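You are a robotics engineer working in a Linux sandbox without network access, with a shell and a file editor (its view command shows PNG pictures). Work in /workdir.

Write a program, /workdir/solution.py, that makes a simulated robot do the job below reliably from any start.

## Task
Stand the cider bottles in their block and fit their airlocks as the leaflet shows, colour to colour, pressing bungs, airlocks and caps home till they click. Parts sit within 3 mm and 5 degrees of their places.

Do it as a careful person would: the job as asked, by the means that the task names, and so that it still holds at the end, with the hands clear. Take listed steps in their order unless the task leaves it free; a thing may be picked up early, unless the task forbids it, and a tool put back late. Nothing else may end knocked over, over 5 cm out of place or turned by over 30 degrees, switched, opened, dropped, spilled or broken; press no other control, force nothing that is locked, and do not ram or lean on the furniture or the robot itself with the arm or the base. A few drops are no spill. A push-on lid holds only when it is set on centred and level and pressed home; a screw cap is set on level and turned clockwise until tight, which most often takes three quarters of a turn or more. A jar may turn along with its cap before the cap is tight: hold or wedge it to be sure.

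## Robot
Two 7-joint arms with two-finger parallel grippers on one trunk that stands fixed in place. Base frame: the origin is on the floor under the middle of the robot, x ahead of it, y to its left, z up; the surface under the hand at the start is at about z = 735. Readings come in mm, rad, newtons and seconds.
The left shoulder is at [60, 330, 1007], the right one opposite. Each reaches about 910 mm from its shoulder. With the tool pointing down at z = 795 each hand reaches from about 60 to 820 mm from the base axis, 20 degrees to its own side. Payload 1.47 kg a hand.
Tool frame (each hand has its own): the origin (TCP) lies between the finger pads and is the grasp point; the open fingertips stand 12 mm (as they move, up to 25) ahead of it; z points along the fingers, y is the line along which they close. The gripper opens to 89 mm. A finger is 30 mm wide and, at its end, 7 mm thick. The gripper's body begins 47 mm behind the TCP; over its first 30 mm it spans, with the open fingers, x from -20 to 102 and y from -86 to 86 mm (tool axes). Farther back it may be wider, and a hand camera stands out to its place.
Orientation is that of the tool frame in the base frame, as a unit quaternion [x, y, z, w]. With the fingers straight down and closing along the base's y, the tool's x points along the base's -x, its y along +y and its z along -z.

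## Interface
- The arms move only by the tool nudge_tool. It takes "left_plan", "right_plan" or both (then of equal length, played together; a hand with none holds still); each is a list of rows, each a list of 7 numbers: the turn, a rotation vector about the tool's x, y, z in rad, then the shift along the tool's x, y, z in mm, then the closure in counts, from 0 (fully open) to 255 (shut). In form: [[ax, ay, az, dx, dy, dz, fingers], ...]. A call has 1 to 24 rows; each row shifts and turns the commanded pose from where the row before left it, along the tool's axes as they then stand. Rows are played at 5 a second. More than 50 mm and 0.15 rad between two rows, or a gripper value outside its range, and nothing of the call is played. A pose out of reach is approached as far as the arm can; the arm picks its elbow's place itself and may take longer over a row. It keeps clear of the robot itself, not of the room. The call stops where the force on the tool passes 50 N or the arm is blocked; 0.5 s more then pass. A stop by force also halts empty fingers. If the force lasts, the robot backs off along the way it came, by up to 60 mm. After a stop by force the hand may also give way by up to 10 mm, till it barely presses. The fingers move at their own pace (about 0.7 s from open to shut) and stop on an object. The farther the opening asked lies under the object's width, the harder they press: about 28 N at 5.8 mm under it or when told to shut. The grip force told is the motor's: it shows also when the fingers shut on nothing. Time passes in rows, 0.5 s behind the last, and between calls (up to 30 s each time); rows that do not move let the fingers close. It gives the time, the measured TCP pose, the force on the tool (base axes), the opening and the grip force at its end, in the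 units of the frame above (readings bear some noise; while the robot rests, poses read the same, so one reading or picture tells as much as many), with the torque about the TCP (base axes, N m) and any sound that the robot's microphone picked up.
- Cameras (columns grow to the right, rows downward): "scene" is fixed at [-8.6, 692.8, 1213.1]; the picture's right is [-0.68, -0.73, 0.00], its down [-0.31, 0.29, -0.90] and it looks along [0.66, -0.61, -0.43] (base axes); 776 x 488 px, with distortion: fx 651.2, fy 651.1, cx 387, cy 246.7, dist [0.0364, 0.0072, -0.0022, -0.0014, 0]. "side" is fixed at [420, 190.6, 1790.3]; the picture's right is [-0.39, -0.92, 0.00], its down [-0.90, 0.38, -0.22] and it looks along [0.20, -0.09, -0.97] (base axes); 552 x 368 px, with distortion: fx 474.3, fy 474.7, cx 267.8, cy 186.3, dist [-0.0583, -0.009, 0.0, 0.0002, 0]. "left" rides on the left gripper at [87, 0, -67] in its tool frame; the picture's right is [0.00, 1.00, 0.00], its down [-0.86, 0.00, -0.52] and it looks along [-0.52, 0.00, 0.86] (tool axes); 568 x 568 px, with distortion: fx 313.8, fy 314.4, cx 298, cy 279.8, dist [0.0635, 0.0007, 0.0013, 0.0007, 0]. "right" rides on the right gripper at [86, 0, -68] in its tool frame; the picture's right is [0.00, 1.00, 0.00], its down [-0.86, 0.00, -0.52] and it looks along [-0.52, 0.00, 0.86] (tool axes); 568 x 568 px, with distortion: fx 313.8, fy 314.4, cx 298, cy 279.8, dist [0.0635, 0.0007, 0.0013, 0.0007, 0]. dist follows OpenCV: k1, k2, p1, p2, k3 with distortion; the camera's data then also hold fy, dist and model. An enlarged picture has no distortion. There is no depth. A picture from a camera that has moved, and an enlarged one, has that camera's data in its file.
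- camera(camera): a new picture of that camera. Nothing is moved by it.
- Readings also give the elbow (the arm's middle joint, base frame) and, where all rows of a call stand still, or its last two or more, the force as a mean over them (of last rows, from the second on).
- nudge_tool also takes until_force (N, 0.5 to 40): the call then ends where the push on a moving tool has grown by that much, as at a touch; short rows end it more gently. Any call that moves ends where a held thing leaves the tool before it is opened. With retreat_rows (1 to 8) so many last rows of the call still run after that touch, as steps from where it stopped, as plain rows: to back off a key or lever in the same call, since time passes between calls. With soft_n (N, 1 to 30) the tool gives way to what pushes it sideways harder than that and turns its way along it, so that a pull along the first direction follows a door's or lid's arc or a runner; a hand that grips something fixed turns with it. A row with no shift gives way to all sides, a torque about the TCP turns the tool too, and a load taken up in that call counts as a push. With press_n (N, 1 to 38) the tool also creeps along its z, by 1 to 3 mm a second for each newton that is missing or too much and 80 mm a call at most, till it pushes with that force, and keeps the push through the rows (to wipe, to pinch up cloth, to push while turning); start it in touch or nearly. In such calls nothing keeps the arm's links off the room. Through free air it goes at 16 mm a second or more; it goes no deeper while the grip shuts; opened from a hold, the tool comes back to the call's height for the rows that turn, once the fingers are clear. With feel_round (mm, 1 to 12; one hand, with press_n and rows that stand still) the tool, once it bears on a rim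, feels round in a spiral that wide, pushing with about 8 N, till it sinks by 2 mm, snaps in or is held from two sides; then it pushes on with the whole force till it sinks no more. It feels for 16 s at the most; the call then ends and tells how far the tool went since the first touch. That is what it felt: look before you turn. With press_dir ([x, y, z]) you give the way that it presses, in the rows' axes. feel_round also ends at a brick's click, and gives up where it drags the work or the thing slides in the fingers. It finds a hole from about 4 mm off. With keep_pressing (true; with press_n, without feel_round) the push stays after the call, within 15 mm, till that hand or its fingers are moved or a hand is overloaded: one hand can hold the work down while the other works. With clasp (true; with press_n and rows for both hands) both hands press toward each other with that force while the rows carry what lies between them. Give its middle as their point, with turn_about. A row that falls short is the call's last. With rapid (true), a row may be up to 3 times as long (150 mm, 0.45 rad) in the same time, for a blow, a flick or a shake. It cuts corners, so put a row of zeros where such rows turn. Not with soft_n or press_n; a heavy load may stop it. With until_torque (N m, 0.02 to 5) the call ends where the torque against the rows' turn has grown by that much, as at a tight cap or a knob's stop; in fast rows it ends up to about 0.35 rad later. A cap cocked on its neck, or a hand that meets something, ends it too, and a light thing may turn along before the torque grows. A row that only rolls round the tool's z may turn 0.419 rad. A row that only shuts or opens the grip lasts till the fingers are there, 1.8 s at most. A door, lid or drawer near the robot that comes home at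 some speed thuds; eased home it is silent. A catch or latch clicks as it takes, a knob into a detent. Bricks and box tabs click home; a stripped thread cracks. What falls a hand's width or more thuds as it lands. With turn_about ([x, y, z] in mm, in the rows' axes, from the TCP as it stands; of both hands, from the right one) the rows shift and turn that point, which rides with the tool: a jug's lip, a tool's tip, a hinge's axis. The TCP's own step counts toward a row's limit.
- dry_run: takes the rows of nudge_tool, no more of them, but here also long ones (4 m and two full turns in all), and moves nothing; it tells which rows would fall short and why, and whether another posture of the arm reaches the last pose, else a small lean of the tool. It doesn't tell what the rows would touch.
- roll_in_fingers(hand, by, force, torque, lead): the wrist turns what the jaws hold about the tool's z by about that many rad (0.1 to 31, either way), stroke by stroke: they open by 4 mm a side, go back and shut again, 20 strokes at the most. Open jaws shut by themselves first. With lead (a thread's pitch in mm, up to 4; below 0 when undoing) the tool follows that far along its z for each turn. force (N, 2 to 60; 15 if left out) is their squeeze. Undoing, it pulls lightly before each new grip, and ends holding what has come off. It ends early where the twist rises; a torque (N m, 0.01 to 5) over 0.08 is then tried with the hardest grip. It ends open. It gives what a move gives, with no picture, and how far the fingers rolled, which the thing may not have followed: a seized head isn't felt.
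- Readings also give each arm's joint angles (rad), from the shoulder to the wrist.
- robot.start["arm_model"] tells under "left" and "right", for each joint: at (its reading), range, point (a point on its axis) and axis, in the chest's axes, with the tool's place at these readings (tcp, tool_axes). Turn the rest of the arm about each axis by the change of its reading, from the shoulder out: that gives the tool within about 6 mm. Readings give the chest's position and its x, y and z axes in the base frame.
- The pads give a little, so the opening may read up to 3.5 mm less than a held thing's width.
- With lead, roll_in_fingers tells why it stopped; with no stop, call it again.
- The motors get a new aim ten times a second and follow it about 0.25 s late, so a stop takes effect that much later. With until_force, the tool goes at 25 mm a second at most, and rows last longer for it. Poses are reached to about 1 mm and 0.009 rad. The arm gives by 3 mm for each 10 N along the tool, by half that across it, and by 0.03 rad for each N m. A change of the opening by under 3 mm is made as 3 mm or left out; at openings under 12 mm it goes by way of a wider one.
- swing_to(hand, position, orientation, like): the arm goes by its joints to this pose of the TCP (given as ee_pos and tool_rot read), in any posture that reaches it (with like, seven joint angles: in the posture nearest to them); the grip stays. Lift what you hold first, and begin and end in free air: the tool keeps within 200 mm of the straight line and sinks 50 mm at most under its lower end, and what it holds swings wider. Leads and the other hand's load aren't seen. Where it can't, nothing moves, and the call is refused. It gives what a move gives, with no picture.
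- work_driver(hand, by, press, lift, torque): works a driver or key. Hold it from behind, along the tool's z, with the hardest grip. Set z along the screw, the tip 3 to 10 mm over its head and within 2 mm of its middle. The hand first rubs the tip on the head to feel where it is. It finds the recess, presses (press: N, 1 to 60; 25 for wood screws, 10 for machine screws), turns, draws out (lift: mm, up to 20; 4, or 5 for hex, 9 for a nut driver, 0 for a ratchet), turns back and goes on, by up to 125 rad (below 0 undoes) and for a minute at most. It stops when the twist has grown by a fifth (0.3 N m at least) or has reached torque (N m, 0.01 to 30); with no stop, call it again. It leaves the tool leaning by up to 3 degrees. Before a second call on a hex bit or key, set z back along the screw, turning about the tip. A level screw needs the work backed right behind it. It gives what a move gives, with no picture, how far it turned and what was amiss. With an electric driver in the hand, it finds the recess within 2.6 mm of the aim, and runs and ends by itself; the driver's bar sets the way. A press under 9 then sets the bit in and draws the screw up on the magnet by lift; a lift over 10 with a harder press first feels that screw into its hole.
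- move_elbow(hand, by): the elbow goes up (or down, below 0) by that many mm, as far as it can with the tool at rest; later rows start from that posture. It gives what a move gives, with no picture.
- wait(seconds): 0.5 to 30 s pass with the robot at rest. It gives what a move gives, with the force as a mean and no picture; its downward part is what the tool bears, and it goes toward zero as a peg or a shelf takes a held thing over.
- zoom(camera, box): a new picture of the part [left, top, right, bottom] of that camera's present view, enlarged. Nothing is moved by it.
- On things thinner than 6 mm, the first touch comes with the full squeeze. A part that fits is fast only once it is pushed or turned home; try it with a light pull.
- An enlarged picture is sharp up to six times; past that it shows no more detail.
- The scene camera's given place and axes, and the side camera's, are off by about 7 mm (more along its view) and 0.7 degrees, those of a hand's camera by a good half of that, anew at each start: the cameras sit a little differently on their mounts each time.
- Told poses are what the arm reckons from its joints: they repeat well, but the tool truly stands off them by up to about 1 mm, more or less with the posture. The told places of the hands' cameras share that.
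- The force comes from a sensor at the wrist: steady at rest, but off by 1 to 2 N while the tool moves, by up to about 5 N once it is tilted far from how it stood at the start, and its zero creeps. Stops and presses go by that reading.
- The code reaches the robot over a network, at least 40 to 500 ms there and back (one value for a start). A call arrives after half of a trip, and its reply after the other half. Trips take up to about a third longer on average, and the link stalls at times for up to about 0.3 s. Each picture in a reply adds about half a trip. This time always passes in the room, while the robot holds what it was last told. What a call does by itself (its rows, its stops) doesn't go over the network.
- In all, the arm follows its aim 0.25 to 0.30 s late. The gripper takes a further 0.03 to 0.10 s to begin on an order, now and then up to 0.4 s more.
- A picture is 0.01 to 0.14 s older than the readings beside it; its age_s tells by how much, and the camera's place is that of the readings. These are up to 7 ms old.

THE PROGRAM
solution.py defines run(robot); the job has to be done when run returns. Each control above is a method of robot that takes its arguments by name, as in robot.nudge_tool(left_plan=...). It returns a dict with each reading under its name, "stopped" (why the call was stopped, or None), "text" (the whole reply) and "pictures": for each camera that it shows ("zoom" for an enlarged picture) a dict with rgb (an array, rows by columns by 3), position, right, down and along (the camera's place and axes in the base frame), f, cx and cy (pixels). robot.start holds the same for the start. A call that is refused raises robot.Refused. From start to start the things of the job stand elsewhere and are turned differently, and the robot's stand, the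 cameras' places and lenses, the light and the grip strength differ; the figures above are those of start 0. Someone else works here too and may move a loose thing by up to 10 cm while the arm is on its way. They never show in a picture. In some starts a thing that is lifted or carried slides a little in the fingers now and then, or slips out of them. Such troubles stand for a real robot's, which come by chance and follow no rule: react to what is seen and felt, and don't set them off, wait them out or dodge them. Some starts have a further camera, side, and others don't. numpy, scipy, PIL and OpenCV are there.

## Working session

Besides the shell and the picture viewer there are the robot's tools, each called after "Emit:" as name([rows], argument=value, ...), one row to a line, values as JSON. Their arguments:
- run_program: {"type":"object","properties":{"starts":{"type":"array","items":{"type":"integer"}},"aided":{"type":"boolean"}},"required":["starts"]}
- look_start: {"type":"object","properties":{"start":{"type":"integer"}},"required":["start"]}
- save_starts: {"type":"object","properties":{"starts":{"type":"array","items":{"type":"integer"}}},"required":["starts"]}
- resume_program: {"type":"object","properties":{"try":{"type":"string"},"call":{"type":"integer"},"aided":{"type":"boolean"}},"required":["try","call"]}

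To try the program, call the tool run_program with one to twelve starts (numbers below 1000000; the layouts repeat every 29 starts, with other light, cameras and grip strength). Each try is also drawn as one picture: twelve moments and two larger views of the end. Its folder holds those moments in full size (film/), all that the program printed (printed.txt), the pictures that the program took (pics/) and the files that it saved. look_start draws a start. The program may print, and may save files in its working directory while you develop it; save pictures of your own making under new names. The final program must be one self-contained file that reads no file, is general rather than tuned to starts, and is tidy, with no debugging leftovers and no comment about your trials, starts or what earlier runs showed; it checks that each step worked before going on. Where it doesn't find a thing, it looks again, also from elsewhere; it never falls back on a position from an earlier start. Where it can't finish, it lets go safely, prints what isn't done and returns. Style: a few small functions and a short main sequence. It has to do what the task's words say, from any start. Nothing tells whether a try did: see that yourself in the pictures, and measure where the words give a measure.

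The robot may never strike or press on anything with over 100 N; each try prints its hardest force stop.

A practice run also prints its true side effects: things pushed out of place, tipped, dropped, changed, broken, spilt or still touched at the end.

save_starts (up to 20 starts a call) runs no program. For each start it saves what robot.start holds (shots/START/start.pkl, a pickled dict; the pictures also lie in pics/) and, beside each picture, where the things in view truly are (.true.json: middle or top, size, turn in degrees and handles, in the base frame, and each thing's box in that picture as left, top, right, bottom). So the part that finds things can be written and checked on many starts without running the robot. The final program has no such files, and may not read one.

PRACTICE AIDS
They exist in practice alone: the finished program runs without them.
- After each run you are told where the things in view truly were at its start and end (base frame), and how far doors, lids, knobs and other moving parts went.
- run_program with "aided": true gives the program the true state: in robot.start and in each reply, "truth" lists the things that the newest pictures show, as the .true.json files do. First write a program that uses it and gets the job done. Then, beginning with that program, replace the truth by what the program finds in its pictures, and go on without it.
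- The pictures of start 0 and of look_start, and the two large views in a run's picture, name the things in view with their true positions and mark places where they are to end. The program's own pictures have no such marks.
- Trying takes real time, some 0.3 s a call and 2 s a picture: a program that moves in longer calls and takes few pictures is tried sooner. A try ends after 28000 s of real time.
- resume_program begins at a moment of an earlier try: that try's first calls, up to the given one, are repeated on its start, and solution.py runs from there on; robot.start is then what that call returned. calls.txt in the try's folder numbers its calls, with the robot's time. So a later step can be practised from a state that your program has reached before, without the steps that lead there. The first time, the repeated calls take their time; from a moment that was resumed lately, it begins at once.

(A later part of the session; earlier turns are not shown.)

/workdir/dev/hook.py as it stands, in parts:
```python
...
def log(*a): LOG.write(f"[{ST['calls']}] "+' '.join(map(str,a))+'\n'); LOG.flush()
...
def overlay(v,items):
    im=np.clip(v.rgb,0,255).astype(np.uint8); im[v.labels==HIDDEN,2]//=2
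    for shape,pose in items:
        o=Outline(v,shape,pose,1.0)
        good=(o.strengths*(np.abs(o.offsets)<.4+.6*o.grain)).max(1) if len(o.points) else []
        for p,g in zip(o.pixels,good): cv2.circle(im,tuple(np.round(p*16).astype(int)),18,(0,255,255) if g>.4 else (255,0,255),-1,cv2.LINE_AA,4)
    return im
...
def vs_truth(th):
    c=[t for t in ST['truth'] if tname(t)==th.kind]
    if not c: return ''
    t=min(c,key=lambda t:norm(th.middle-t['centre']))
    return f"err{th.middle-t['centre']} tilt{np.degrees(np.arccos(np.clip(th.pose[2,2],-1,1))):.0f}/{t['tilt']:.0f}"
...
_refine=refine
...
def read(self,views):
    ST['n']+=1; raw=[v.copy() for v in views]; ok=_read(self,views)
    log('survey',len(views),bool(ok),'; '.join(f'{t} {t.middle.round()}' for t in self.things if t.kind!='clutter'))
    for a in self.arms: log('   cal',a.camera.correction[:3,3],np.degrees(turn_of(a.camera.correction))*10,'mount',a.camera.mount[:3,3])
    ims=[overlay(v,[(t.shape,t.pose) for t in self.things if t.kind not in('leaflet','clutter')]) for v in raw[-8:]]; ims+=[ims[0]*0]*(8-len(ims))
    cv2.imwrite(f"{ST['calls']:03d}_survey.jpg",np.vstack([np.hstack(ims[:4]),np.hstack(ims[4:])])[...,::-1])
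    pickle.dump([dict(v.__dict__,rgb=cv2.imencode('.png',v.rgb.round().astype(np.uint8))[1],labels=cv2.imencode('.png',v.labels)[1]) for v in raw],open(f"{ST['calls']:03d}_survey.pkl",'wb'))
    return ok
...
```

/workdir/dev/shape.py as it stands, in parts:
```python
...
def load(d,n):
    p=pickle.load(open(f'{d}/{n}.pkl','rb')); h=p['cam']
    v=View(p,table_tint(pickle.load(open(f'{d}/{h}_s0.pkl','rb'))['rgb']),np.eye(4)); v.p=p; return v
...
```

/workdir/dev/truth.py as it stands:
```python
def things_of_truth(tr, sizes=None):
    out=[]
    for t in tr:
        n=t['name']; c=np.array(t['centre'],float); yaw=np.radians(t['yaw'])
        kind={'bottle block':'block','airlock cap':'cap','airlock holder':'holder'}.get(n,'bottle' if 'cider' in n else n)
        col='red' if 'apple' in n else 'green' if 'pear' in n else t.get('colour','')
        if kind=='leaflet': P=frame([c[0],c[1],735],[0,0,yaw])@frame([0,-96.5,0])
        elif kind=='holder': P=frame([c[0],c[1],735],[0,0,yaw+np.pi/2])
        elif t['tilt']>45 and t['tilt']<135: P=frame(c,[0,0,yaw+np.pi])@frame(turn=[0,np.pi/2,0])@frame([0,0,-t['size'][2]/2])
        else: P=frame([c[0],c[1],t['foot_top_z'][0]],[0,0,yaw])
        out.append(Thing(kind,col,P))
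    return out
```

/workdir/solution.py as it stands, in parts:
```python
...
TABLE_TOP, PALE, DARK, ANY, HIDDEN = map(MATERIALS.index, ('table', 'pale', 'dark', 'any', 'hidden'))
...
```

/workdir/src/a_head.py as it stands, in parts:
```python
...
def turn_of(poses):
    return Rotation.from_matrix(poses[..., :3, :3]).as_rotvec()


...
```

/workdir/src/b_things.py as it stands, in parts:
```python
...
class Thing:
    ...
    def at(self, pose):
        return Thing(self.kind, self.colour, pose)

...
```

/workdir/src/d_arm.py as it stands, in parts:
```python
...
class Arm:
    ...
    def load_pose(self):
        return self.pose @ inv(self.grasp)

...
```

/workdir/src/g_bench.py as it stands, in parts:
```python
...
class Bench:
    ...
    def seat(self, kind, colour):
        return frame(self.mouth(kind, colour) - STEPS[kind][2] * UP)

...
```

```bash
cd /workdir; cat src/f_look.py src/g_bench.py
```

```text
# ---------------------------------------------------------------- the hands' cameras

class Camera:
    """A hand's camera: its place on the tool, its colours and how it sits askew on its mount."""

    def __init__(self, arm):
        self.arm, self.tint, self.correction, self.fingers = arm, None, np.eye(4), []
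        self.lens = View(arm.readings['pictures'][arm.name], (0, 0), np.eye(4))
        self.mount = inv(arm.pose) @ self.lens.told

    def shoot(self, point=None, radius=0):
        """A whole view, or an enlarged one of this much round the point."""
        robot, name = self.arm.robot, self.arm.name
        if point is None:
            picture = self.arm.call(robot.camera, camera=name)['pictures'][name]
        else:
            self.lens.pose = self.arm.pose @ self.mount @ self.correction
            half = np.clip(radius / self.lens.scale(point), 48, self.lens.size.min() / 2 - 2)
            middle = np.clip(self.lens.project(point), half, self.lens.size - 1 - half)
            window = [int(edge) for edge in (*(middle - half), *(middle + half))]
            picture = self.arm.call(robot.zoom, camera=name, box=window)['pictures']['zoom']
        self.tint = self.tint or table_tint(picture['rgb'])
        return View(picture, self.tint, self.correction)

    def look(self, point=None, radius=0):
        """Such a view with the hand's own pixels hidden."""
        view = self.shoot(point, radius)
        view.hide(hand_shape(self.arm.width), self.arm.pose, 3)
        return view

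    def see_fingers(self):
        """Finds the camera's true place on the tool from the open and the shut fingers."""
        for width, radius in ((89, 62), (0, 30)):
            self.arm.open_to(width)
            view = self.shoot(apply(self.arm.pose, (0, 0, 12)), radius)
            self.mount = inv(self.arm.pose) @ view.told
            self.fingers.append((view, finger_shape(self.arm.width), self.arm.pose))
        self.calibrate([], np.eye(4), (12, 5, 2, 1))

    def calibrate(self, sights, pose, reaches=(6, 3, 1.5, 1)):
        """Fits the correction to the fingers and to these sights of one thing that rests at about this pose."""
        everything = [(view, shape) for view, shape, _ in self.fingers] + sights

        def place(offsets):
            poses = [tool for _, _, tool in self.fingers] + [pose @ frame(offsets[6:9], (0, 0, offsets[9]))] * len(sights)
            change = inv(frame(offsets[:3], offsets[3:6]))
            return [view.pose @ change @ inv(view.pose) @ seen for (view, _), seen in zip(everything, poses)]

        offsets, _ = align(everything, place, (4, 4, 4, 0.007, 0.007, 0.007, 3, 3, 0.7, 0.02), reaches)
        self.correction = self.correction @ frame(offsets[:3], offsets[3:6])
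        for view, _ in everything:
            view.pose = view.told @ self.correction


# Places of the left tool, with azimuth and tilt in degrees; the right one's are mirrored.
LOOKOUTS = ((480, 360, 1110, 0, 31), (600, 330, 1080, -50, 10), (620, 100, 1080, 0, 10), (420, 60, 1110, 0, 38))
MORE_LOOKOUTS = ((380, 200, 1060, 0, 15), (600, 420, 1060, 40, 30), (700, 240, 1090, -20, 30), (660, 0, 1080, -60, 25))


def tour(arm, lookouts, things):
    """The arm's views from the lookouts that it can reach; the first tour also calibrates its camera."""
    camera, views = arm.camera, []
    fresh = not camera.fingers
    park(arm.other, things)
    for x, y, z, azimuth, tilt in lookouts:
        try:
            travel(arm, tool_pose((x, y * arm.side, z), *np.radians([azimuth * arm.side, tilt])), things)
        except Trouble:
            continue
        if not camera.fingers:
            camera.see_fingers()
        if arm.width > 2:
            arm.open_to(0)
        views.append(camera.look())
    block = fresh and find('block', '', views, [])
    if block:
        camera.calibrate([(view, block.shape) for view in views], block.pose)
    return views


# The share of its outline that a close look has to show of a thing.
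LEAST_SHARE = {'block': 0.3, 'bottle': 0.2, 'bung': 0.35, 'airlock': 0.33, 'float': 0.27, 'cap': 0.3}


def sight_lines(eye, points):
    """Points along the lines from the eye to just short of these points."""
    return (eye + np.linspace(0.15, 0.9, 30)[:, None, None] * (points - eye)).swapaxes(0, 1)


def locate(arm, thing, things, spread, point=None, radius=None):
    """Corrects the thing's pose by a close look at it, or at this point of it; returns the view."""
    point = thing.middle if point is None else point
    view = arm.camera.look(point, radius or norm(np.ptp(thing.points, axis=0)) / 2 + 15)
    lines = sight_lines(view.eye, apply(thing.pose, thing.points[::7]))
    if arm.load:
        arm.load.pose = arm.load_pose
    for other in things:
        if other is not thing and other.distance(lines).min() < 0:
            view.hide(other.shape, other.pose, 8)
    pose, share = refine(thing, [view], spread)
    if share < 1.5 * LEAST_SHARE[thing.kind]:
        starts = [thing.at(shifted(thing.pose, offset)) for offset in lathe((0, 2.2 * spread[0]))[::5]]
        pose, share = max([(pose, share)] + [refine(start, [view], spread) for start in starts], key=lambda fit: fit[1])
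    if share < LEAST_SHARE[thing.kind]:
        raise Trouble(f'the {thing} is not where it was expected')
    thing.pose = pose
    return view


def is_turned_over(part, view):
    """Whether the end of the part that faces the camera is open where it should be closed, or the reverse."""
    lower_end = (view.eye - part.middle) @ part.pose[:3, 2] < 0
    bore = [('any', lathe((0, BORES[part.kind])))]
    _, share = refine(part if lower_end else part.turned_over(), [view], (0.2, 0.2, 0.2, 0, 0, 0), (1,), shape=bore)
    return (share > 0.4) != lower_end


def check_grip(arm):
    """Checks that the hand holds its load, and sees how the load sits between the fingers."""
    part, width = arm.load, PINCH[arm.load.kind].width
    if not (0.6 if part.kind == 'bung' else 0.8) * width < arm.width < width + 4:
        raise Trouble(f'the {part} is not properly in the hand')
    part.pose = arm.load_pose
    take = arm.camera.look if part.kind == 'bottle' else arm.camera.shoot
    view = take(part.middle, norm(np.ptp(part.points, axis=0)) / 2 + 8)
    shape = part.shape
    if part.kind == 'bung':
        across = unit(arm.grasp[:3, 1] * [1, 1, 0])
        squash = min(arm.width / width, 1) - 1
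        shape = [(material, points + squash * np.outer(points @ across, across)) for material, points in shape]
    pinch = arm.pose @ frame((0, 0, fingertip(arm.width) - 8))
    pose, share = refine(part, [view], (3, 0.6, 3, 0.015, 0.09, 0.015), (10, 4, 2, 1), pinch, shape)
    if share < LEAST_SHARE[part.kind]:
        pose, share = refine(part, [view], (6, 0.6, 6, 0.03, 0.3, 0.03), (24, 10, 4, 2, 1), pinch, shape)
    if share < LEAST_SHARE[part.kind]:
        raise Trouble(f'the {part} cannot be made out in the hand')
    arm.grasp = inv(pose) @ arm.pose
# ---------------------------------------------------------------- the bench

COLOURS = ('red', 'green')
# The leaflet's steps: each part, what takes it, that thing's height and the depth to which the part goes in.
STEPS = {'bottle': ('block', 46, 34), 'bung': ('bottle', 150, 16), 'airlock': ('bung', 30, 20),
         'float': ('airlock', 75, 41), 'cap': ('airlock', 75, 9)}
SOUGHT = [('bottle', 'red'), ('bottle', 'green'), ('holder', ''), ('holder', ''),
          *itertools.product(('airlock', 'cap', 'bung'), COLOURS), ('float', ''), ('float', '')]


class Bench:
    """What is known of the table: the block, the parts fitted on it, the loose things and the leaflet."""

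    def __init__(self, arms):
        self.arms, self.block, self.doubted = arms, None, None
        self.fitted, self.unclicked = {}, []
        self.others = [Thing('clutter', '', frame((300, 0, TABLE)))]

    @property
    def things(self):
        return [thing for thing in (self.block, *self.fitted.values(), *self.others) if thing]

    def stack(self, colour):
        return [part for (_, side), part in self.fitted.items() if side == colour]

    def socket(self, kind, colour):
        return self.fitted.get((STEPS[kind][0], colour), self.block)

    def mouth(self, kind, colour):
        """The middle of the opening that takes this part."""
        hole = HOLES[colour] if kind == 'bottle' else 0
        return apply(self.socket(kind, colour).pose, hole + STEPS[kind][1] * UP)

    def seat(self, kind, colour):
        return frame(self.mouth(kind, colour) - STEPS[kind][2] * UP)

    def loose(self, kind, colour):
        """The part for this side; of the floats, the nearer one."""
        parts = [part for part in self.others if part.kind == kind and part.colour in (colour, '')]
        if not parts:
            raise Trouble(f'no {colour} {kind} is to be seen')
        return min(parts, key=lambda part: norm(part.middle - self.mouth(kind, colour)))

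    def enter(self, part, colour):
        """Books the part as fitted, though in doubt till it has been seen there."""
        part.pose = self.seat(part.kind, colour)
        self.others.remove(part)
        self.doubted = part.kind, colour
        self.fitted[self.doubted] = part

    def survey(self):
        """Finds everything anew, with a second round of views if something is missing."""
        views = []
        for lookouts in (LOOKOUTS, MORE_LOOKOUTS):
            views += [view for arm in self.arms for view in tour(arm, lookouts, self.things)]
            if self.read([view.copy() for view in views]):
                break
        if not self.block:
            raise Trouble('the block is not to be seen')

    def read(self, views):
        """Takes the things' poses from the views; tells whether all were found."""
        block, leaflet = find('block', '', views, []), find_leaflet(views)
        if not block:
            return False
        for part in self.fitted.values():
            part.pose = block.pose @ inv(self.block.pose) @ part.pose
        self.block, self.others = block, [leaflet] if leaflet else []
        for thing in self.things:
            explain(thing, views)
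        missing = list(SOUGHT)
        for part in self.fitted.values():
            missing.remove((part.kind, part.colour))
        for kind, colour in list(missing):
            thing = find(kind, colour, views, self.things)
            if thing:
                missing.remove((kind, colour))
                self.others.append(thing)
                explain(thing, views)
        if self.doubted:
            part = self.fitted[self.doubted]
            fallen = find(part.kind, part.colour, views, self.things)
            if fallen:
                del self.fitted[self.doubted]
                self.others.append(fallen)
            self.doubted = None
        return leaflet and not missing
```

```bash
cd /workdir; cat src/h_job.py; cat dev/hook.py dev/mkd.sh
```

```text
# ---------------------------------------------------------------- handling parts

TRIES = 6
FLOAT_FALL = 19
FORCES = {'bottle': (8,), 'bung': (20, 28, 38), 'airlock': (20, 28, 38), 'float': (), 'cap': (20, 28, 38)}
# The parts that click, with the opening at which the fingertips bear on their tops.
TAMP_OPENING = {'bung': 8, 'airlock': 27, 'cap': 10}


def let_go(arm, things=()):
    arm.open_to(max(opening_at(arm.pose, arm.load, things), arm.width + min(SLACKS)))
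    arm.load = None
    arm.slide(arm.aim @ BACK)


def set_down(arm, things):
    """Lowers the load straight down till it bears, and lets go."""
    part = arm.load
    if arm.width > 5:
        arm.slide(lowered(part, arm.load_pose, TABLE - 6) @ arm.grasp, step=3, until_force=4)
    part.pose = lowered(part, arm.load_pose, TABLE)
    let_go(arm, things)


def close_on(arm, part, grasp, things):
    """Goes the last of the way to the part, makes sure that it is still there and shuts the fingers."""
    arm.slide(part.pose @ grasp @ BACK)
    if not arm.slide(part.pose @ grasp, until_force=8):
        raise Trouble(f'the hand met something on its way to the {part}')
    locate(arm, part, things, table_play(part, 1))
    if norm((arm.pose - part.pose @ grasp)[:2, 3]) > 3:
        arm.slide(part.pose @ grasp, step=3, until_force=8)
    error, opening = inv(arm.pose) @ part.pose @ grasp, arm.width
    arm.open_to(0)
    if arm.width < 5:
        arm.open_to(opening)
        raise Trouble(f'the fingers missed the {part}')
    arm.load, arm.grasp = part, grasp @ inv(frame(error[:3, 3] * (1, 0, 1), turn_of(error) * (0, 1, 0)))


def pick(move, part, things):
    """Takes hold of the part and lifts it; gives False if a close look shows it the other way round."""
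    arm, grasp = move.arm, inv(part.pose) @ move.tool
    park(arm.other, things)
    arm.open_to(opening_at(move.tool, part, things))
    arm.shunned.append(move.tool)
    travel(arm, move.tool @ BACK, things, move.joints)
    view = locate(arm, part, things, table_play(part, 1))
    if part.kind in BORES and is_turned_over(part, view):
        part.pose = part.turned_over().pose
        return False
    try:
        close_on(arm, part, grasp, things)
        arm.slide(shifted(arm.aim, LIFT))
        check_grip(arm)
    except Trouble:
        set_down(arm, things) if arm.load else arm.slide(move.tool @ BACK)
        raise
    arm.shunned.pop()
    return True


def best_reach(arm, poses, things, supports=()):
    """The easiest of these poses for the load, spun as suits the arm, and the arm's posture there."""
    move = cheapest(Reaches(arm, arm.load, shifted(pose, 3 * UP), things, supports, arm.grasp[None]).best()
                    for pose in poses)
    if move.cost == np.inf:
        raise Trouble(f'the {arm.load} cannot be set down as it is held')
    return shifted(move.tool, -3 * UP) @ inv(arm.grasp), move.joints


def line_up(arm, pose, height, joints, things):
    """Brings the load this high over the pose, with a last look at how it is held."""
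    travel(arm, shifted(pose @ arm.grasp, LIFT), things, joints)
    arm.slide(shifted(pose @ arm.grasp, height * UP))
    check_grip(arm)
    arm.slide(shifted(pose @ arm.grasp, height * UP), step=5)


def put_down(arm, poses, things):
    pose, joints = best_reach(arm, poses, things)
    line_up(arm, pose, 10, joints, things)
    set_down(arm, things)


def vantage(arm, tool, joints, mouth, things):
    """A pose and posture near these from which the camera sees the mouth past the hand and its load."""
    eye, poses = arm.camera.mount[:3, 3], []
    pitches = (0,) if arm.load.kind == 'bottle' else (0, -0.3, 0.3, -0.6, 0.6)
    for pitch, angle, distance in itertools.product(pitches, (0.05, 0.2, 0.35, 0.5), (180, 230, 280, 340)):
        turned = tool @ frame(turn=(0, pitch, 0))
        target = apply(turned, eye + distance * np.array([-np.sin(angle), 0, np.cos(angle)]))
        poses.append(shifted(turned, mouth - target))
    poses = np.array(poses)
    postures, reached = arm.chain.approach(poses, np.tile(joints, (len(poses), 1)))
    balls = arm.balls(postures, poses)
    others = [thing for thing in things if thing is not arm.load]
    usable = reached & (gap(others, balls) > 15) & (table_gap(balls) > 15) & (room_gap(balls, arm.other) > 10)
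    rim = mouth + lathe((2, PINCH[arm.load.kind].width / 2 + 8))
    merits = -0.1 * norm(postures - joints, axis=1)
    for index, pose in enumerate(poses):
        lines = sight_lines(apply(pose, eye), rim)
        seen = np.all([thing.distance(lines).min(1) > 1 for thing in (arm.load.at(pose @ inv(arm.grasp)), *others)], 0)
        sight = apply(pose, eye) - mouth
        merits[index] += 2 * seen.mean() + 0.6 * unit(sight)[2] - 0.002 * norm(sight)
    if not usable.any():
        raise Trouble(f'the hand cannot look at the place for the {arm.load}')
    best = np.argmax(np.where(usable, merits, -np.inf))
    return poses[best], postures[best]


def push_down(arm, force, **options):
    """Pushes straight down with this force; gives the reply."""
    reply = arm.play([np.zeros(6)] * 8, press_n=force, press_dir=(-arm.pose[2, :3]).tolist(), **options)
    arm.aim = arm.pose
    return reply


def press(arm, kind):
    """Presses ever harder; tells whether there was a click."""
    height = arm.pose[2, 3]
    for force in FORCES[kind]:
        reply = push_down(arm, force, soft_n=2)
        if 'snap' in (reply.get('heard') or ''):
            return True
        if reply['stopped'] or arm.pose[2, 3] < height - 8:
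            break
    return False


def tamp(arms, part, things):
    """Presses a part that sits in its socket home with the fingertips; tells whether it clicked."""
    opening = TAMP_OPENING[part.kind]
    touches = np.array([tool_pose((part.height + 3.5) * UP, 0, tilt)
                        @ frame((12.3 * np.sign(tilt), 0, 3.5 - fingertip(opening)))
                        for tilt in np.radians(range(-60, 61, 15))])
    move = cheapest(Reaches(arm, part, part.pose, things, grasps=touches).best() for arm in arms)
    if move.cost == np.inf:
        raise Trouble(f'no hand can get at the top of the {part}')
    arm, touch = move.arm, inv(part.pose) @ move.tool
    park(arm.other, things)
    arm.open_to(opening)
    travel(arm, shifted(move.tool, LIFT), things, move.joints)
    locate(arm, part, things, (2, 2, 1, 0, 0, 0))
    arm.slide(shifted(part.pose @ touch, 25 * UP))
    clicked = not arm.slide(shifted(part.pose @ touch, -6 * UP), step=3, until_force=4) and press(arm, part.kind)
    arm.slide(shifted(arm.aim, LIFT))
    return clicked


def insert(arm, colour, bench):
    """Brings the load into its socket: by sight and, when that has failed once, also by feel."""
    kind, things = arm.load.kind, bench.things
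    socket, fall = bench.socket(kind, colour), FLOAT_FALL * (kind == 'float')
    depth = STEPS[kind][2] - fall
    for attempt in range(3):
        pose, joints = best_reach(arm, [shifted(bench.seat(kind, colour), fall * UP)], things, bench.stack(colour))
        lookout, posture = vantage(arm, pose @ arm.grasp, joints, bench.mouth(kind, colour), things)
        travel(arm, lookout, things, posture)
        locate(arm, socket, things, (4, 4, 0.7, 0, 0, 0.02) if kind == 'bottle' else (4, 4, 0.7, 0.012, 0.012, 0),
               bench.mouth(kind, colour), 110 if kind == 'bottle' else 45)
        pose[:3, 3] = bench.mouth(kind, colour) - depth * UP
        line_up(arm, pose, depth + 10, joints, things)
        arm.slide(shifted(pose @ arm.grasp, (0 if fall else -6) * UP), step=3, until_force=4)
        inside = pose[2, 3] + max(depth - 8, 4.5)
        if attempt and not fall and arm.load_pose[2, 3] > inside:
            push_down(arm, 10, feel_round=4)
        if arm.width > 5 and arm.load_pose[2, 3] < inside:
            return
        arm.slide(shifted(pose @ arm.grasp, LIFT))
        check_grip(arm)
    raise Trouble(f'the {arm.load} will not go in')


def fetch(kind, colour, bench):
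    """Gets a part into a hand that can fit it, by way of better spots on the table where need be."""
    release = shifted(bench.seat(kind, colour), FLOAT_FALL * (kind == 'float') * UP)
    part = bench.loose(kind, colour)
    for _ in range(6):
        move = plan_move(bench.arms, part, release, bench.things, bench.stack(colour))
        if pick(move, part, bench.things):
            if move.spot is None:
                return move.arm
            put_down(move.arm, [move.spot], bench.things)
    raise Trouble(f'the {part} cannot be brought into a useful grip')


def fit(kind, colour, bench):
    """Fits one part, sees that it sits in its place and presses it till it has clicked."""
    if (kind, colour) not in bench.fitted:
        arm = fetch(kind, colour, bench)
        part = arm.load
        insert(arm, colour, bench)
        if not press(arm, kind) and kind in TAMP_OPENING:
            bench.unclicked.append(part)
        let_go(arm)
        bench.enter(part, colour)
        locate(arm, part, [], (2, 2, 0.7, 0, 0, 0))
        bench.doubted = None
    part = bench.fitted[kind, colour]
    if part in bench.unclicked and tamp(bench.arms, part, bench.things):
        bench.unclicked.remove(part)


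def make_room(kind, bench):
    """Moves loose parts aside that would be hard to get at once the parts of this kind are fitted."""
    coming = [Thing(kind, colour, bench.seat(kind, colour)) for colour in COLOURS]
    for part in [thing for thing in bench.others if thing.kind in STEPS]:
        cost = direct_move(bench.arms, part, part.pose, None, bench.things + coming).cost
        if cost > 5 and cost > direct_move(bench.arms, part, part.pose, None, bench.things).cost + 2:
            move = relay_move(bench.arms, part, None, bench.things, coming=coming)
            if move.cost < np.inf and pick(move, part, bench.things):
                put_down(move.arm, [move.spot], bench.things)


def free_hands(bench):
    """Puts down whatever a hand still holds: at a free spot or, failing that, where the hand is."""
    for arm in bench.arms:
        if arm.load and arm.width > 5:
            with suppress(Trouble):
                spots = free_spots(arm.load, bench.things)
                put_down(arm, [pose for spot in spots for pose in resting_poses(arm.load, spot)], bench.things)
        if arm.load and arm.width > 5:
            set_down(arm, bench.things)
        arm.load = None


def persist(bench, step, *arguments):
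    """Does a step; after trouble, frees the hands, looks at everything again and tries anew."""
    for attempt in range(TRIES):
        try:
            if attempt or not bench.block:
                free_hands(bench)
                bench.survey()
            return step(*arguments, bench)
        except Trouble as trouble:
            print(f'Trouble: {trouble}.')
    raise Trouble('too many tries')


def finish(bench):
    """Takes the hands clear, empty, and tells what is not done."""
    with suppress(Trouble):
        free_hands(bench)
    for arm in bench.arms:
        with suppress(Trouble):
            park(arm, bench.things)
    for kind, colour in itertools.product(STEPS, COLOURS):
        if (kind, colour) not in bench.fitted:
            print(f'Not done: the {kind} of the {colour} side is not fitted.')
        elif bench.fitted[kind, colour] in bench.unclicked:
            print(f'Not sure: the {colour} {kind} was pressed hard, but no click was heard.')


def run(robot):
    readings = dict(robot.start)
    left, right = Arm(robot, 'left', readings), Arm(robot, 'right', readings)
    left.other, right.other = right, left
    bench = Bench([left, right])
    with suppress(Trouble):
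        for kind in STEPS:
            persist(bench, make_room, kind)
            for colour in COLOURS:
                persist(bench, fit, kind, colour)
    finish(bench)
import time,pickle,traceback,builtins
np.set_printoptions(precision=1,suppress=True,linewidth=220)
LOG=open('log.txt','w'); ST={'n':0,'calls':0,'truth':[],'tr':[]}
def log(*a): LOG.write(f"[{ST['calls']}] "+' '.join(map(str,a))+'\n'); LOG.flush()
def print(*a): log('PRINT',*a); ST['tr'].append(' '.join(map(str,a)))
def overlay(v,items):
    im=np.clip(v.rgb,0,255).astype(np.uint8); im[v.labels==HIDDEN,2]//=2
    for shape,pose in items:
        o=Outline(v,shape,pose,1.0)
        good=(o.strengths*(np.abs(o.offsets)<.4+.6*o.grain)).max(1) if len(o.points) else []
        for p,g in zip(o.pixels,good): cv2.circle(im,tuple(np.round(p*16).astype(int)),18,(0,255,255) if g>.4 else (255,0,255),-1,cv2.LINE_AA,4)
    return im
def tname(t): return {'bottle block':'block','airlock cap':'cap','airlock holder':'holder'}.get(t['name'],'bottle' if 'cider' in t['name'] else t['name'])
def vs_truth(th):
    c=[t for t in ST['truth'] if tname(t)==th.kind]
    if not c: return ''
    t=min(c,key=lambda t:norm(th.middle-t['centre']))
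    return f"err{th.middle-t['centre']} tilt{np.degrees(np.arccos(np.clip(th.pose[2,2],-1,1))):.0f}/{t['tilt']:.0f}"
_call=Arm.call
def call(self,control,**k):
    ST['calls']+=1
    r=_call(self,control,**k)
    if r.get('truth'): ST['truth']=r['truth']
    if r.get('pictures'): ST['pic']=list(r['pictures'].values())[0]
    if r.get('heard') or r.get('stopped') or 'press_n' in k: log('   ',self.name[0],{a:b for a,b in k.items() if a in('press_n','until_force','feel_round')},'F',self.read('force'),'w',self.width,'z',self.pose[2,3],r.get('heard') or '',(r.get('stopped') or '')[:90])
    return r
Arm.call=call
_refine=refine
def refine(thing,views,spread,reaches=(8,3,1.5),pivot=None,shape=None,**k):
    pose,share=_refine(thing,views,spread,reaches,pivot,shape,**k)
    if ST.get('tag'):
        new=Thing(thing.kind,thing.colour,pose); d=new.middle-thing.middle; r=np.degrees(turn_of(pose@inv(thing.pose)))
        if pivot is not None: d,r=d@pivot[:3,:3],r@pivot[:3,:3]
        n=f"{ST['calls']:03d}_{ST['tag']}_{thing.kind}"
        log('  ',ST['tag'],thing,'d',d,'r',r,f'sh{share:.2f} ag{agreement(new,views):.2f}',vs_truth(new))
        cv2.imwrite(n+'.jpg',overlay(views[0],[(shape or thing.shape,pose)])[...,::-1])
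        v=views[0]; pickle.dump(dict(png=cv2.imencode('.png',ST['pic']['rgb'])[1],pic={a:b for a,b in ST['pic'].items() if a!='rgb'},pose=v.pose,hidden=np.packbits(v.labels==HIDDEN),thing=(thing.kind,thing.colour,thing.pose),spread=spread,reaches=reaches,pivot=pivot,shape=shape,result=pose,truth=ST['truth'],tint=ST['arm'].camera.tint,width=ST['arm'].width,tool=ST['arm'].pose),open(n+'.pkl','wb'))
    return pose,share
def tagged(f,tag):
    def g(arm,*a,**k):
        ST['tag'],ST['arm']=tag,arm
        try: return f(arm,*a,**k)
        finally: ST['tag']=None
    return g
locate=tagged(locate,'loc'); check_grip=tagged(check_grip,'grip')
_pick=pick
def pick(move,part,things):
    G=inv(part.pose)@move.tool
    log('== pick',part,part.middle,move.arm.name,f'cost {move.cost:.1f} phi {np.degrees(np.arctan2(-G[2,0],-G[2,2])):.0f}','relay' if move.spot is not None else '')
    return _pick(move,part,things)
_lower=lower
def lower(arm,pose,depth,*a):
    h=_lower(arm,pose,depth,*a); log('   lowered',arm.load,f'depth {depth} left {h:.1f} xy',(arm.load_pose-pose)[:2,3],'w',arm.width); return h
_tamp=tamp
def tamp(arms,part,things): log('== tamp',part); return _tamp(arms,part,things)
_read=Bench.read
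def read(self,views):
    ST['n']+=1; raw=[v.copy() for v in views]; ok=_read(self,views)
    log('survey',len(views),bool(ok),'; '.join(f'{t} {t.middle.round()}' for t in self.things if t.kind!='clutter'))
    for a in self.arms: log('   cal',a.camera.correction[:3,3],np.degrees(turn_of(a.camera.correction))*10,'mount',a.camera.mount[:3,3])
    ims=[overlay(v,[(t.shape,t.pose) for t in self.things if t.kind not in('leaflet','clutter')]) for v in raw[-8:]]; ims+=[ims[0]*0]*(8-len(ims))
    cv2.imwrite(f"{ST['calls']:03d}_survey.jpg",np.vstack([np.hstack(ims[:4]),np.hstack(ims[4:])])[...,::-1])
    pickle.dump([dict(v.__dict__,rgb=cv2.imencode('.png',v.rgb.round().astype(np.uint8))[1],labels=cv2.imencode('.png',v.labels)[1]) for v in raw],open(f"{ST['calls']:03d}_survey.pkl",'wb'))
    return ok
Bench.read=read
_run=run
def run(robot):
    t0=time.process_time(); w0=time.time()
    try: _run(robot)
    except Exception: log(traceback.format_exc()); builtins.print('CRASH',traceback.format_exc()[-300:])
    log('cpu',round(time.process_time()-t0),'wall',round(time.time()-w0))
    builtins.print('calls',ST['calls'],'|'.join(ST['tr'])[:400])
#!/bin/bash
# dev build: all modules plus logging hook
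cd /workdir; (for m in src/*.py; do cat $m; echo; echo; done; cat dev/hook.py "$@") > solution.py; python3 -m py_compile solution.py
```

```bash
cd /workdir; cat dev/w.py dev/off7.py dev/off9.py dev/fake.py; ls runs; ls runs/013_start0 | head -80; cat mont.py
```

```text
import sys,pickle,glob,time,os
for m in sorted(glob.glob('/workdir/src/*.py')): exec(open(m).read())
exec(open('/workdir/dev/truth.py').read())
from PIL import Image
np.set_printoptions(precision=2,suppress=True,linewidth=220)
L=pickle.load(open('/workdir/dev/layouts.pkl','rb'))
def rec(f,mask=False):
    r=pickle.load(open(f,'rb')); p=dict(r['pic'],rgb=cv2.imdecode(r['png'],1)); v=View(p,r['tint'],np.eye(4)); v.pose=r['pose']; v.raw=p['rgb']
    if mask: v.labels[np.unpackbits(r['hidden']).reshape(v.labels.shape)>0]=HIDDEN
    r['view']=v; r['t']=Thing(*r['thing']); return r
def overlay(v,items,k=1):
    im=cv2.resize(np.clip(v.rgb,0,255).astype(np.uint8),None,fx=k,fy=k)
    for shape,pose in items:
        o=Outline(v,shape,pose,1.0)
        good=(o.strengths*(np.abs(o.offsets)<.3+.6*o.grain)).max(1) if len(o.points) else []
        for p,g in zip(o.pixels,good): cv2.circle(im,tuple(np.round(((p+.5)*k-.5)*16).astype(int)),20,(0,255,255) if g>.4 else (255,0,255),-1,cv2.LINE_AA,4)
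    return im
def montage(ims,cols,size=420,name='m.png'):
    ims=[cv2.resize(i,(size,size),interpolation=cv2.INTER_AREA) for i in ims]; ims+=[ims[0]*0]*(-len(ims)%cols)
    Image.fromarray(np.vstack([np.hstack(ims[i:i+cols]) for i in range(0,len(ims),cols)])).save(name)
def survey(f):
    out=[]
    for d in pickle.load(open(f,'rb')):
        v=View.__new__(View); v.__dict__.update(d,rgb=cv2.imdecode(d['rgb'],1).astype(np.float32),labels=cv2.imdecode(d['labels'],0)); out.append(v)
    return out
exec(open('/workdir/dev/w.py').read())
exec(open('/workdir/dev/fake.py').read())
import builtins
MODE=sys.argv[1]
def locate(arm,thing,things,spread,point=None,radius=None):
    if point is not None:
        eye=apply(arm.pose,arm.camera.mount[:3,3]); rim=point+lathe((2,PINCH[arm.load.kind].width/2+4)); ln=sight_lines(eye,rim)
        seen=np.all([t.distance(ln).min(1)>0 for t in (arm.load.at(arm.load_pose),*[t for t in things if t is not arm.load])],0).mean()
        OUT.append(f'v{seen:.1f}/{np.degrees(angle_between(eye-point,UP)):.0f}/{norm(eye-point):.0f}' if seen<.95 or angle_between(eye-point,UP)>.8 else '')
def check_grip(arm): arm.load.pose=arm.load_pose
def is_turned_over(part,view): return False
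def press(arm,kind): return True
def survey(self):
    if self.block: return
    T=things_of_truth(L[S]); self.block=[t for t in T if t.kind=='block'][0]; self.others=[t for t in T if t is not self.block]
    rng=np.random.default_rng(S)
    for a in self.arms[::-1]: park(a,[Thing('clutter','',frame((300,0,TABLE)))])
    for t in self.others:
        if t.kind in STEPS and MODE!='n':
            tilt={'l':{'float':90,'bung':68,'bottle':90,'cap':90},'i':{'float':180,'bung':180,'cap':180,'airlock':180}}[MODE].get(t.kind)
            if tilt is None: continue
            for _ in range(30):
                P=lowered(t,frame(t.middle,(0,0,rng.uniform(0,7)))@frame(turn=(0,np.radians(tilt),0))@frame(-t.height/2*UP),TABLE)
                if min(o.distance(apply(P,t.points)).min() for o in T if o is not t)>1: t.pose=P; break
Bench.survey=survey
_pick=pick
def pick(move,part,things):
    G=inv(part.pose)@move.tool
    OUT.append(f"|{part.kind[:2]} {move.arm.name[0]}{move.cost:.1f} {np.degrees(np.arctan2(G[2,0],-G[2,2])):.0f}{'R' if move.spot is not None else ''}")
    return _pick(move,part,things)
def print(*a):
    if 'Not done' not in a[0]: OUT.append('!!! '+' '.join(map(str,a)))
TRIES=2
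for S in map(int,sys.argv[2:]):
    OUT=[]; t0=time.time(); F=Fake(S); run(F)
    builtins.print(S,' '.join(o for o in OUT if o)[:700],F.calls,f'{time.time()-t0:.0f}s',flush=True)
exec(open('/workdir/dev/w.py').read())
exec(open('/workdir/dev/fake.py').read())
def arms_of(s):
    F=Fake(s); st=dict(F.start); arms=[Arm(F,h,st) for h in('left','right')]; arms[0].other,arms[1].other=arms[::-1]
    for a in arms: st[a.name+'_joint angles']=a.chain.solve(tool_pose((300,430*a.side,1170),0,0)[None])[0][0]
    return arms
if __name__=='__main__':
  arms=arms_of(15); a=arms[0]
  q=np.array([[0,0,0,.6,0,0,0.]]); _,p,_=a.chain.forward(q); print('reach',norm(p[0,5]-p[0,1]),norm(p[0,5]-a.chain.points[0]))
  T=things_of_truth(L[15]); p=[t for t in T if t.kind=='airlock' and t.colour=='green'][0]; print(p.pose)
  G,_=grasps_of('airlock'); tools=(p.pose@spins_of(p.pose)@G[:,None]).reshape(-1,4,4)
  hand=hand_balls(45); tg=table_gap(carried(tools,hand)); q,ok=a.chain.solve(tools); print(np.sort(tg[ok])[::-1][:10]); 
  i=np.flatnonzero(ok)[np.argsort(-tg[ok])[:3]]
  for k in i: b=carried(tools[k],hand); print(tools[k,:3,2],hand[np.argmin(b[:,2]-b[:,3])],q[k])
  T=things_of_truth(L[3]); p=[t for t in T if t.kind=='bung' and t.colour=='red'][0]
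  G,_=grasps_of('bung'); tools=(p.pose@spins_of(p.pose)@G[:,None]).reshape(-1,4,4)
  for sl in (10,6,4):
    hand=hand_balls(28+sl); b=carried(tools,hand); g=np.minimum(gap([t for t in T if t is not p],b),table_gap(b)); print(sl,np.sort(g)[::-1][:8])
class Fake:
    class Refused(Exception): pass
    def __init__(s,n):
        s.start=pickle.load(open(f'/workdir/shots/{n}/start.pkl','rb')); s.start['truth']=L[n]; s.st=dict(s.start); s.calls=0
        s.ch={h:Arm(None,h,s.st).chain for h in('left','right')}
    def put(s,h,q,P=None):
        P=s.ch[h].forward(q[None])[0][0] if P is None else P; s.calls+=1
        s.st.update({h+'_joint angles':q.tolist(),h+'_ee_pos':P[:3,3].tolist(),h+'_tool_rot':Rotation.from_matrix(P[:3,:3]).as_quat().tolist(),'stopped':None}); return dict(s.st)
    def swing_to(s,hand,position,orientation,like): return s.put(hand,np.array(like),frame(position,Rotation.from_quat(orientation).as_rotvec()))
    def nudge_tool(s,left_plan=None,right_plan=None,**kw):
        h='left' if left_plan else 'right'; a=Arm(None,h,s.st); P=a.pose; q=a.joints
        for r in left_plan or right_plan:
            P=P@frame(r[3:6],r[:3]); q=s.ch[h].approach(P[None],q[None],4)[0][0]; s.st[h+'_gripper_width']=max(88.8-.351*r[6],28 if r[6]==253 else 0)
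        return s.put(h,q,P)
003_start0
004_start0
005_start0
006_start0
006_start13
006_start28
006_start3
007_start12
008_start17
009_start23
009_start9
010_start9
011_start23
012_start23
013_start0
031_survey.jpg
031_survey.pkl
037_loc_bottle.jpg
037_loc_bottle.pkl
040_loc_bottle.jpg
040_loc_bottle.pkl
043_grip_bottle.jpg
043_grip_bottle.pkl
047_loc_block.jpg
047_loc_block.pkl
050_grip_bottle.jpg
050_grip_bottle.pkl
055_loc_bottle.jpg
055_loc_bottle.pkl
061_loc_bottle.jpg
061_loc_bottle.pkl
064_loc_bottle.jpg
064_loc_bottle.pkl
067_grip_bottle.jpg
067_grip_bottle.pkl
069_loc_block.jpg
069_loc_block.pkl
072_grip_bottle.jpg
072_grip_bottle.pkl
077_loc_bottle.jpg
077_loc_bottle.pkl
082_loc_bung.jpg
082_loc_bung.pkl
085_loc_bung.jpg
085_loc_bung.pkl
088_grip_bung.jpg
088_grip_bung.pkl
092_loc_bottle.jpg
092_loc_bottle.pkl
095_grip_bung.jpg
095_grip_bung.pkl
102_loc_bung.jpg
102_loc_bung.pkl
108_loc_bung.jpg
108_loc_bung.pkl
111_loc_bung.jpg
111_loc_bung.pkl
114_grip_bung.jpg
114_grip_bung.pkl
116_loc_bottle.jpg
116_loc_bottle.pkl
119_grip_bung.jpg
119_grip_bung.pkl
126_loc_bung.jpg
126_loc_bung.pkl
131_loc_airlock.jpg
131_loc_airlock.pkl
134_loc_airlock.jpg
134_loc_airlock.pkl
137_grip_airlock.jpg
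137_grip_airlock.pkl
141_loc_bung.jpg
141_loc_bung.pkl
145_grip_airlock.jpg
145_grip_airlock.pkl
171_survey.jpg
171_survey.pkl
190_survey.jpg
190_survey.pkl
195_loc_airlock.jpg
195_loc_airlock.pkl
198_loc_airlock.jpg
198_loc_airlock.pkl
201_grip_airlock.jpg
201_grip_airlock.pkl
206_loc_bung.jpg
206_loc_bung.pkl
209_grip_airlock.jpg
209_grip_airlock.pkl
214_loc_bung.jpg
214_loc_bung.pkl
220_grip_airlock.jpg
220_grip_airlock.pkl
245_survey.jpg
245_survey.pkl
import sys
from PIL import Image
def mont(files,out,cols=2,scale=1.0):
    ims=[Image.open(f).convert('RGB') for f in files]
    ims=[i.resize((int(i.width*scale),int(i.height*scale)),Image.LANCZOS) for i in ims]
    w=max(i.width for i in ims);h=max(i.height for i in ims)
    rows=(len(ims)+cols-1)//cols
    W=Image.new('RGB',(w*cols,h*rows))
    for k,i in enumerate(ims): W.paste(i,((k%cols)*w,(k//cols)*h))
    W.save(out)
if __name__=='__main__':
    mont(sys.argv[4:],sys.argv[1],int(sys.argv[2]),float(sys.argv[3]))
```

View /workdir/start0/pics/000_scene.png

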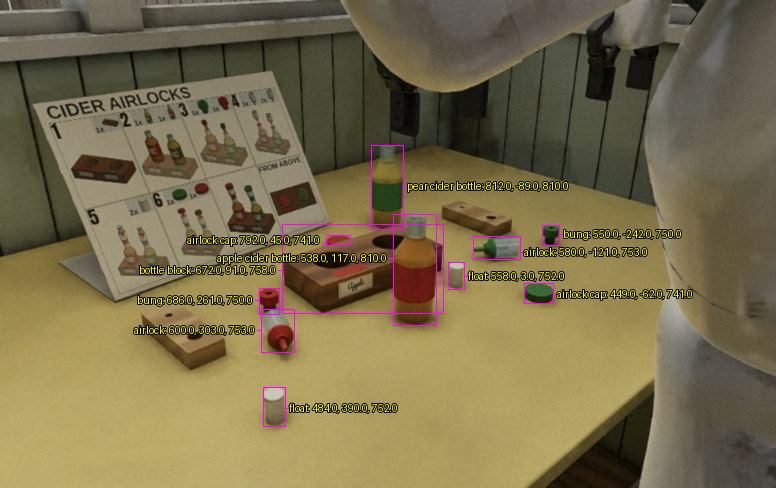

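```bash
cd /workdir; python3 - <<'E'
s=open('dev/hook.py').read()
a=s.index('_refine=refine'); b=s.index('_pick=pick')
s=s[:a]+'''_refine=refine
def refine(thing,views,spread,reaches=(8,3,1.5),pivot=None,shape=None,**k):
    pose,share=_refine(thing,views,spread,reaches,pivot,shape,**k)
    if ST.get('tag'): ST['fits'].append((share,pose,thing.at(thing.pose),views[0],spread,reaches,pivot,shape))
    return pose,share
def note(tag,arm):
    if not ST['fits']: return
    _,_,thing,v,spread,reaches,pivot,shape=ST['fits'][0]
    share,pose=(max(ST['fits'],key=first) if tag=='loc' else ST['fits'][-1])[:2]
    new=thing.at(pose); d=new.middle-thing.middle; r=np.degrees(turn_of(pose@inv(thing.pose)))
    if pivot is not None: d,r=d@pivot[:3,:3],r@pivot[:3,:3]
    n=f"{ST['calls']:03d}_{tag}_{thing.kind}"
    if tag=='bore': log('   bore',thing,f'sh{share:.2f}'); return
    log('  ',tag,thing,'d',d,'r',r,f"sh{share:.2f} n{len(ST['fits'])} w{arm.width}",vs_truth(new))
    cv2.imwrite(n+'.jpg',overlay(v,[(shape or thing.shape,pose)])[...,::-1])
    pickle.dump(dict(png=cv2.imencode('.png',ST['pic']['rgb'])[1],pic={a:b for a,b in ST['pic'].items() if a!='rgb'},pose=v.pose,hidden=np.packbits(v.labels==HIDDEN),thing=(thing.kind,thing.colour,thing.pose),spread=spread,reaches=reaches,pivot=pivot,shape=shape,result=pose,truth=ST['truth'],tint=arm.camera.tint,width=arm.width,tool=arm.pose),open(n+'.pkl','wb'))
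def tagged(f,tag):
    def g(arm,*a,**k):
        ST['tag'],ST['fits']=tag,[]
        try: return f(arm,*a,**k)
        finally: ST['tag']=None; note(tag,arm)
    return g
locate=tagged(locate,'loc'); check_grip=tagged(check_grip,'grip'); is_turned_over=tagged(is_turned_over,'bore')
'''+s[b:]
a=s.index('_lower=lower'); b=s.index('_tamp=tamp')
s=s[:a]+'''_insert=insert
def insert(arm,colour,bench):
    _insert(arm,colour,bench); log('   inserted',arm.load,'rel seat',(arm.load_pose-bench.seat(arm.load.kind,colour))[:3,3],'w',arm.width,f"t {time.time()-ST['w0']:.0f}")
_let_go=let_go
def let_go(arm,*a):
    log('   let_go',arm.load,'at',arm.load_pose[:3,3],f'tilt {np.degrees(np.arccos(np.clip(arm.load_pose[2,2],-1,1))):.1f}'); _let_go(arm,*a)
'''+s[b:]
s=s.replace("w0=time.time()","w0=ST['w0']=time.time()")
open('dev/hook.py','w').write(s)
E
dev/mkd.sh; cat dev/truth.py
```

```text
def things_of_truth(tr, sizes=None):
    out=[]
    for t in tr:
        n=t['name']; c=np.array(t['centre'],float); yaw=np.radians(t['yaw'])
        kind={'bottle block':'block','airlock cap':'cap','airlock holder':'holder'}.get(n,'bottle' if 'cider' in n else n)
        col='red' if 'apple' in n else 'green' if 'pear' in n else t.get('colour','')
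        if kind=='leaflet': P=frame([c[0],c[1],735],[0,0,yaw])@frame([0,-96.5,0])
        elif kind=='holder': P=frame([c[0],c[1],735],[0,0,yaw+np.pi/2])
        elif t['tilt']>45 and t['tilt']<135: P=frame(c,[0,0,yaw+np.pi])@frame(turn=[0,np.pi/2,0])@frame([0,0,-t['size'][2]/2])
        else: P=frame([c[0],c[1],t['foot_top_z'][0]],[0,0,yaw])
        out.append(Thing(kind,col,P))
    return out
```

Emit:
run_program(starts=[0,5], aided=true)

```text
start 0: the program ran to its end; ended at 555 s after 317 calls; force stops 0; side effects: none; picture: runs/014_start0/film.png
truly, at the start (base frame, mm): bottle block middle [672.0, 91.0, 758.0], turned -96.0 degrees; apple cider bottle middle [538.0, 117.0, 810.0], turned 38.0 degrees; float middle [484.0, 390.0, 752.0], turned -71.0 degrees; pear cider bottle middle [812.0, -89.0, 810.0], turned 100.0 degrees; float middle [558.0, 3.0, 752.0], turned -53.0 degrees; bung middle [686.0, 261.0, 750.0], turned -115.0 degrees; airlock middle [600.0, 303.0, 753.0], turned 157.0 degrees; airlock cap middle [792.0, 45.0, 741.0], turned 23.0 degrees; bung middle [550.0, -242.0, 750.0], turned -7.0 degrees; airlock middle [580.0, -121.0, 753.0], turned 58.0 degrees; airlock cap middle [449.0, -62.0, 741.0], turned 128.0 degrees
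truly, at the end (base frame, mm): bottle block middle [672.0, 91.0, 758.0], turned -96.0 degrees; apple cider bottle middle [684.0, 146.0, 822.0], turned -172.0 degrees; float middle [484.0, 390.0, 752.0], turned -71.0 degrees; pear cider bottle middle [671.0, 34.0, 822.0], turned 114.0 degrees; float middle [562.0, 1.0, 752.0], turned -53.0 degrees; bung middle [489.0, 102.0, 750.0], turned 78.0 degrees; airlock middle [600.0, 303.0, 753.0], turned 157.0 degrees; airlock cap middle [421.0, 38.0, 741.0], turned 113.0 degrees; bung middle [550.0, -242.0, 750.0], turned -7.0 degrees; airlock middle [580.0, -121.0, 753.0], turned 58.0 degrees; airlock cap middle [449.0, -62.0, 741.0], turned 128.0 degrees
calls 317 Trouble: the red bottle is not where it was expected.|Trouble: the red bottle is not where it was expected.|Trouble: the red bottle is not where it was expected.|Trouble: the left arm was stopped on its way.|Trouble: no hand can get at the red bung.|Trouble: no hand can get at the red bung.|Not done: the bung of the red side is not fitted.|Not done: the bung of the green side is not fitted.|Not do

start 5: the program ran to its end; ended at 672 s after 335 calls; force stops 0; side effects: none; picture: runs/014_start5/film.png
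truly, at the start (base frame, mm): bottle block middle [527.0, 53.0, 758.0], turned 169.0 degrees; apple cider bottle middle [709.0, 177.0, 810.0], turned -143.0 degrees; float middle [410.0, -83.0, 752.0], turned -163.0 degrees; pear cider bottle middle [753.0, -190.0, 810.0], turned 95.0 degrees; float middle [531.0, -355.0, 752.0], turned -55.0 degrees; bung middle [448.0, 215.0, 750.0], turned 36.0 degrees; airlock middle [763.0, 18.0, 753.0], turned -115.0 degrees; airlock cap middle [545.0, -79.0, 741.0], turned 68.0 degrees; bung middle [713.0, -86.0, 750.0], turned 128.0 degrees; airlock middle [764.0, -410.0, 753.0], turned -106.0 degrees; airlock cap middle [651.0, -215.0, 741.0], turned -173.0 degrees; airlock holder middle [644.0, 290.0, 748.0], turned -90.0 degrees; airlock holder middle [644.0, -310.0, 748.0], turned -90.0 degrees
truly, at the end (base frame, mm): bottle block middle [527.0, 53.0, 758.0], turned 169.0 degrees; apple cider bottle middle [581.0, 36.0, 822.0], turned -37.0 degrees; float middle [410.0, -83.0, 752.0], turned -163.0 degrees; pear cider bottle middle [471.0, 60.0, 822.0], turned 20.0 degrees; float middle [531.0, -355.0, 752.0], turned -55.0 degrees; bung middle [460.0, 240.0, 750.0], turned -118.0 degrees; airlock middle [763.0, 18.0, 753.0], turned -115.0 degrees; airlock cap middle [545.0, -79.0, 741.0], turned 68.0 degrees; bung middle [713.0, -86.0, 750.0], turned 128.0 degrees; airlock middle [764.0, -410.0, 753.0], turned -106.0 degrees; airlock cap middle [651.0, -215.0, 741.0], turned -173.0 degrees
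calls 335 Trouble: the red bottle is not where it was expected.|Trouble: the red bottle is not where it was expected.|Trouble: the red bottle is not where it was expected.|Trouble: the red bottle is not where it was expected.|Trouble: the red bottle is not where it was expected.|Trouble: the red bottle is not where it was expected.|Not done: the bung of the red side is not fitted.|Not done: the bung of the
```

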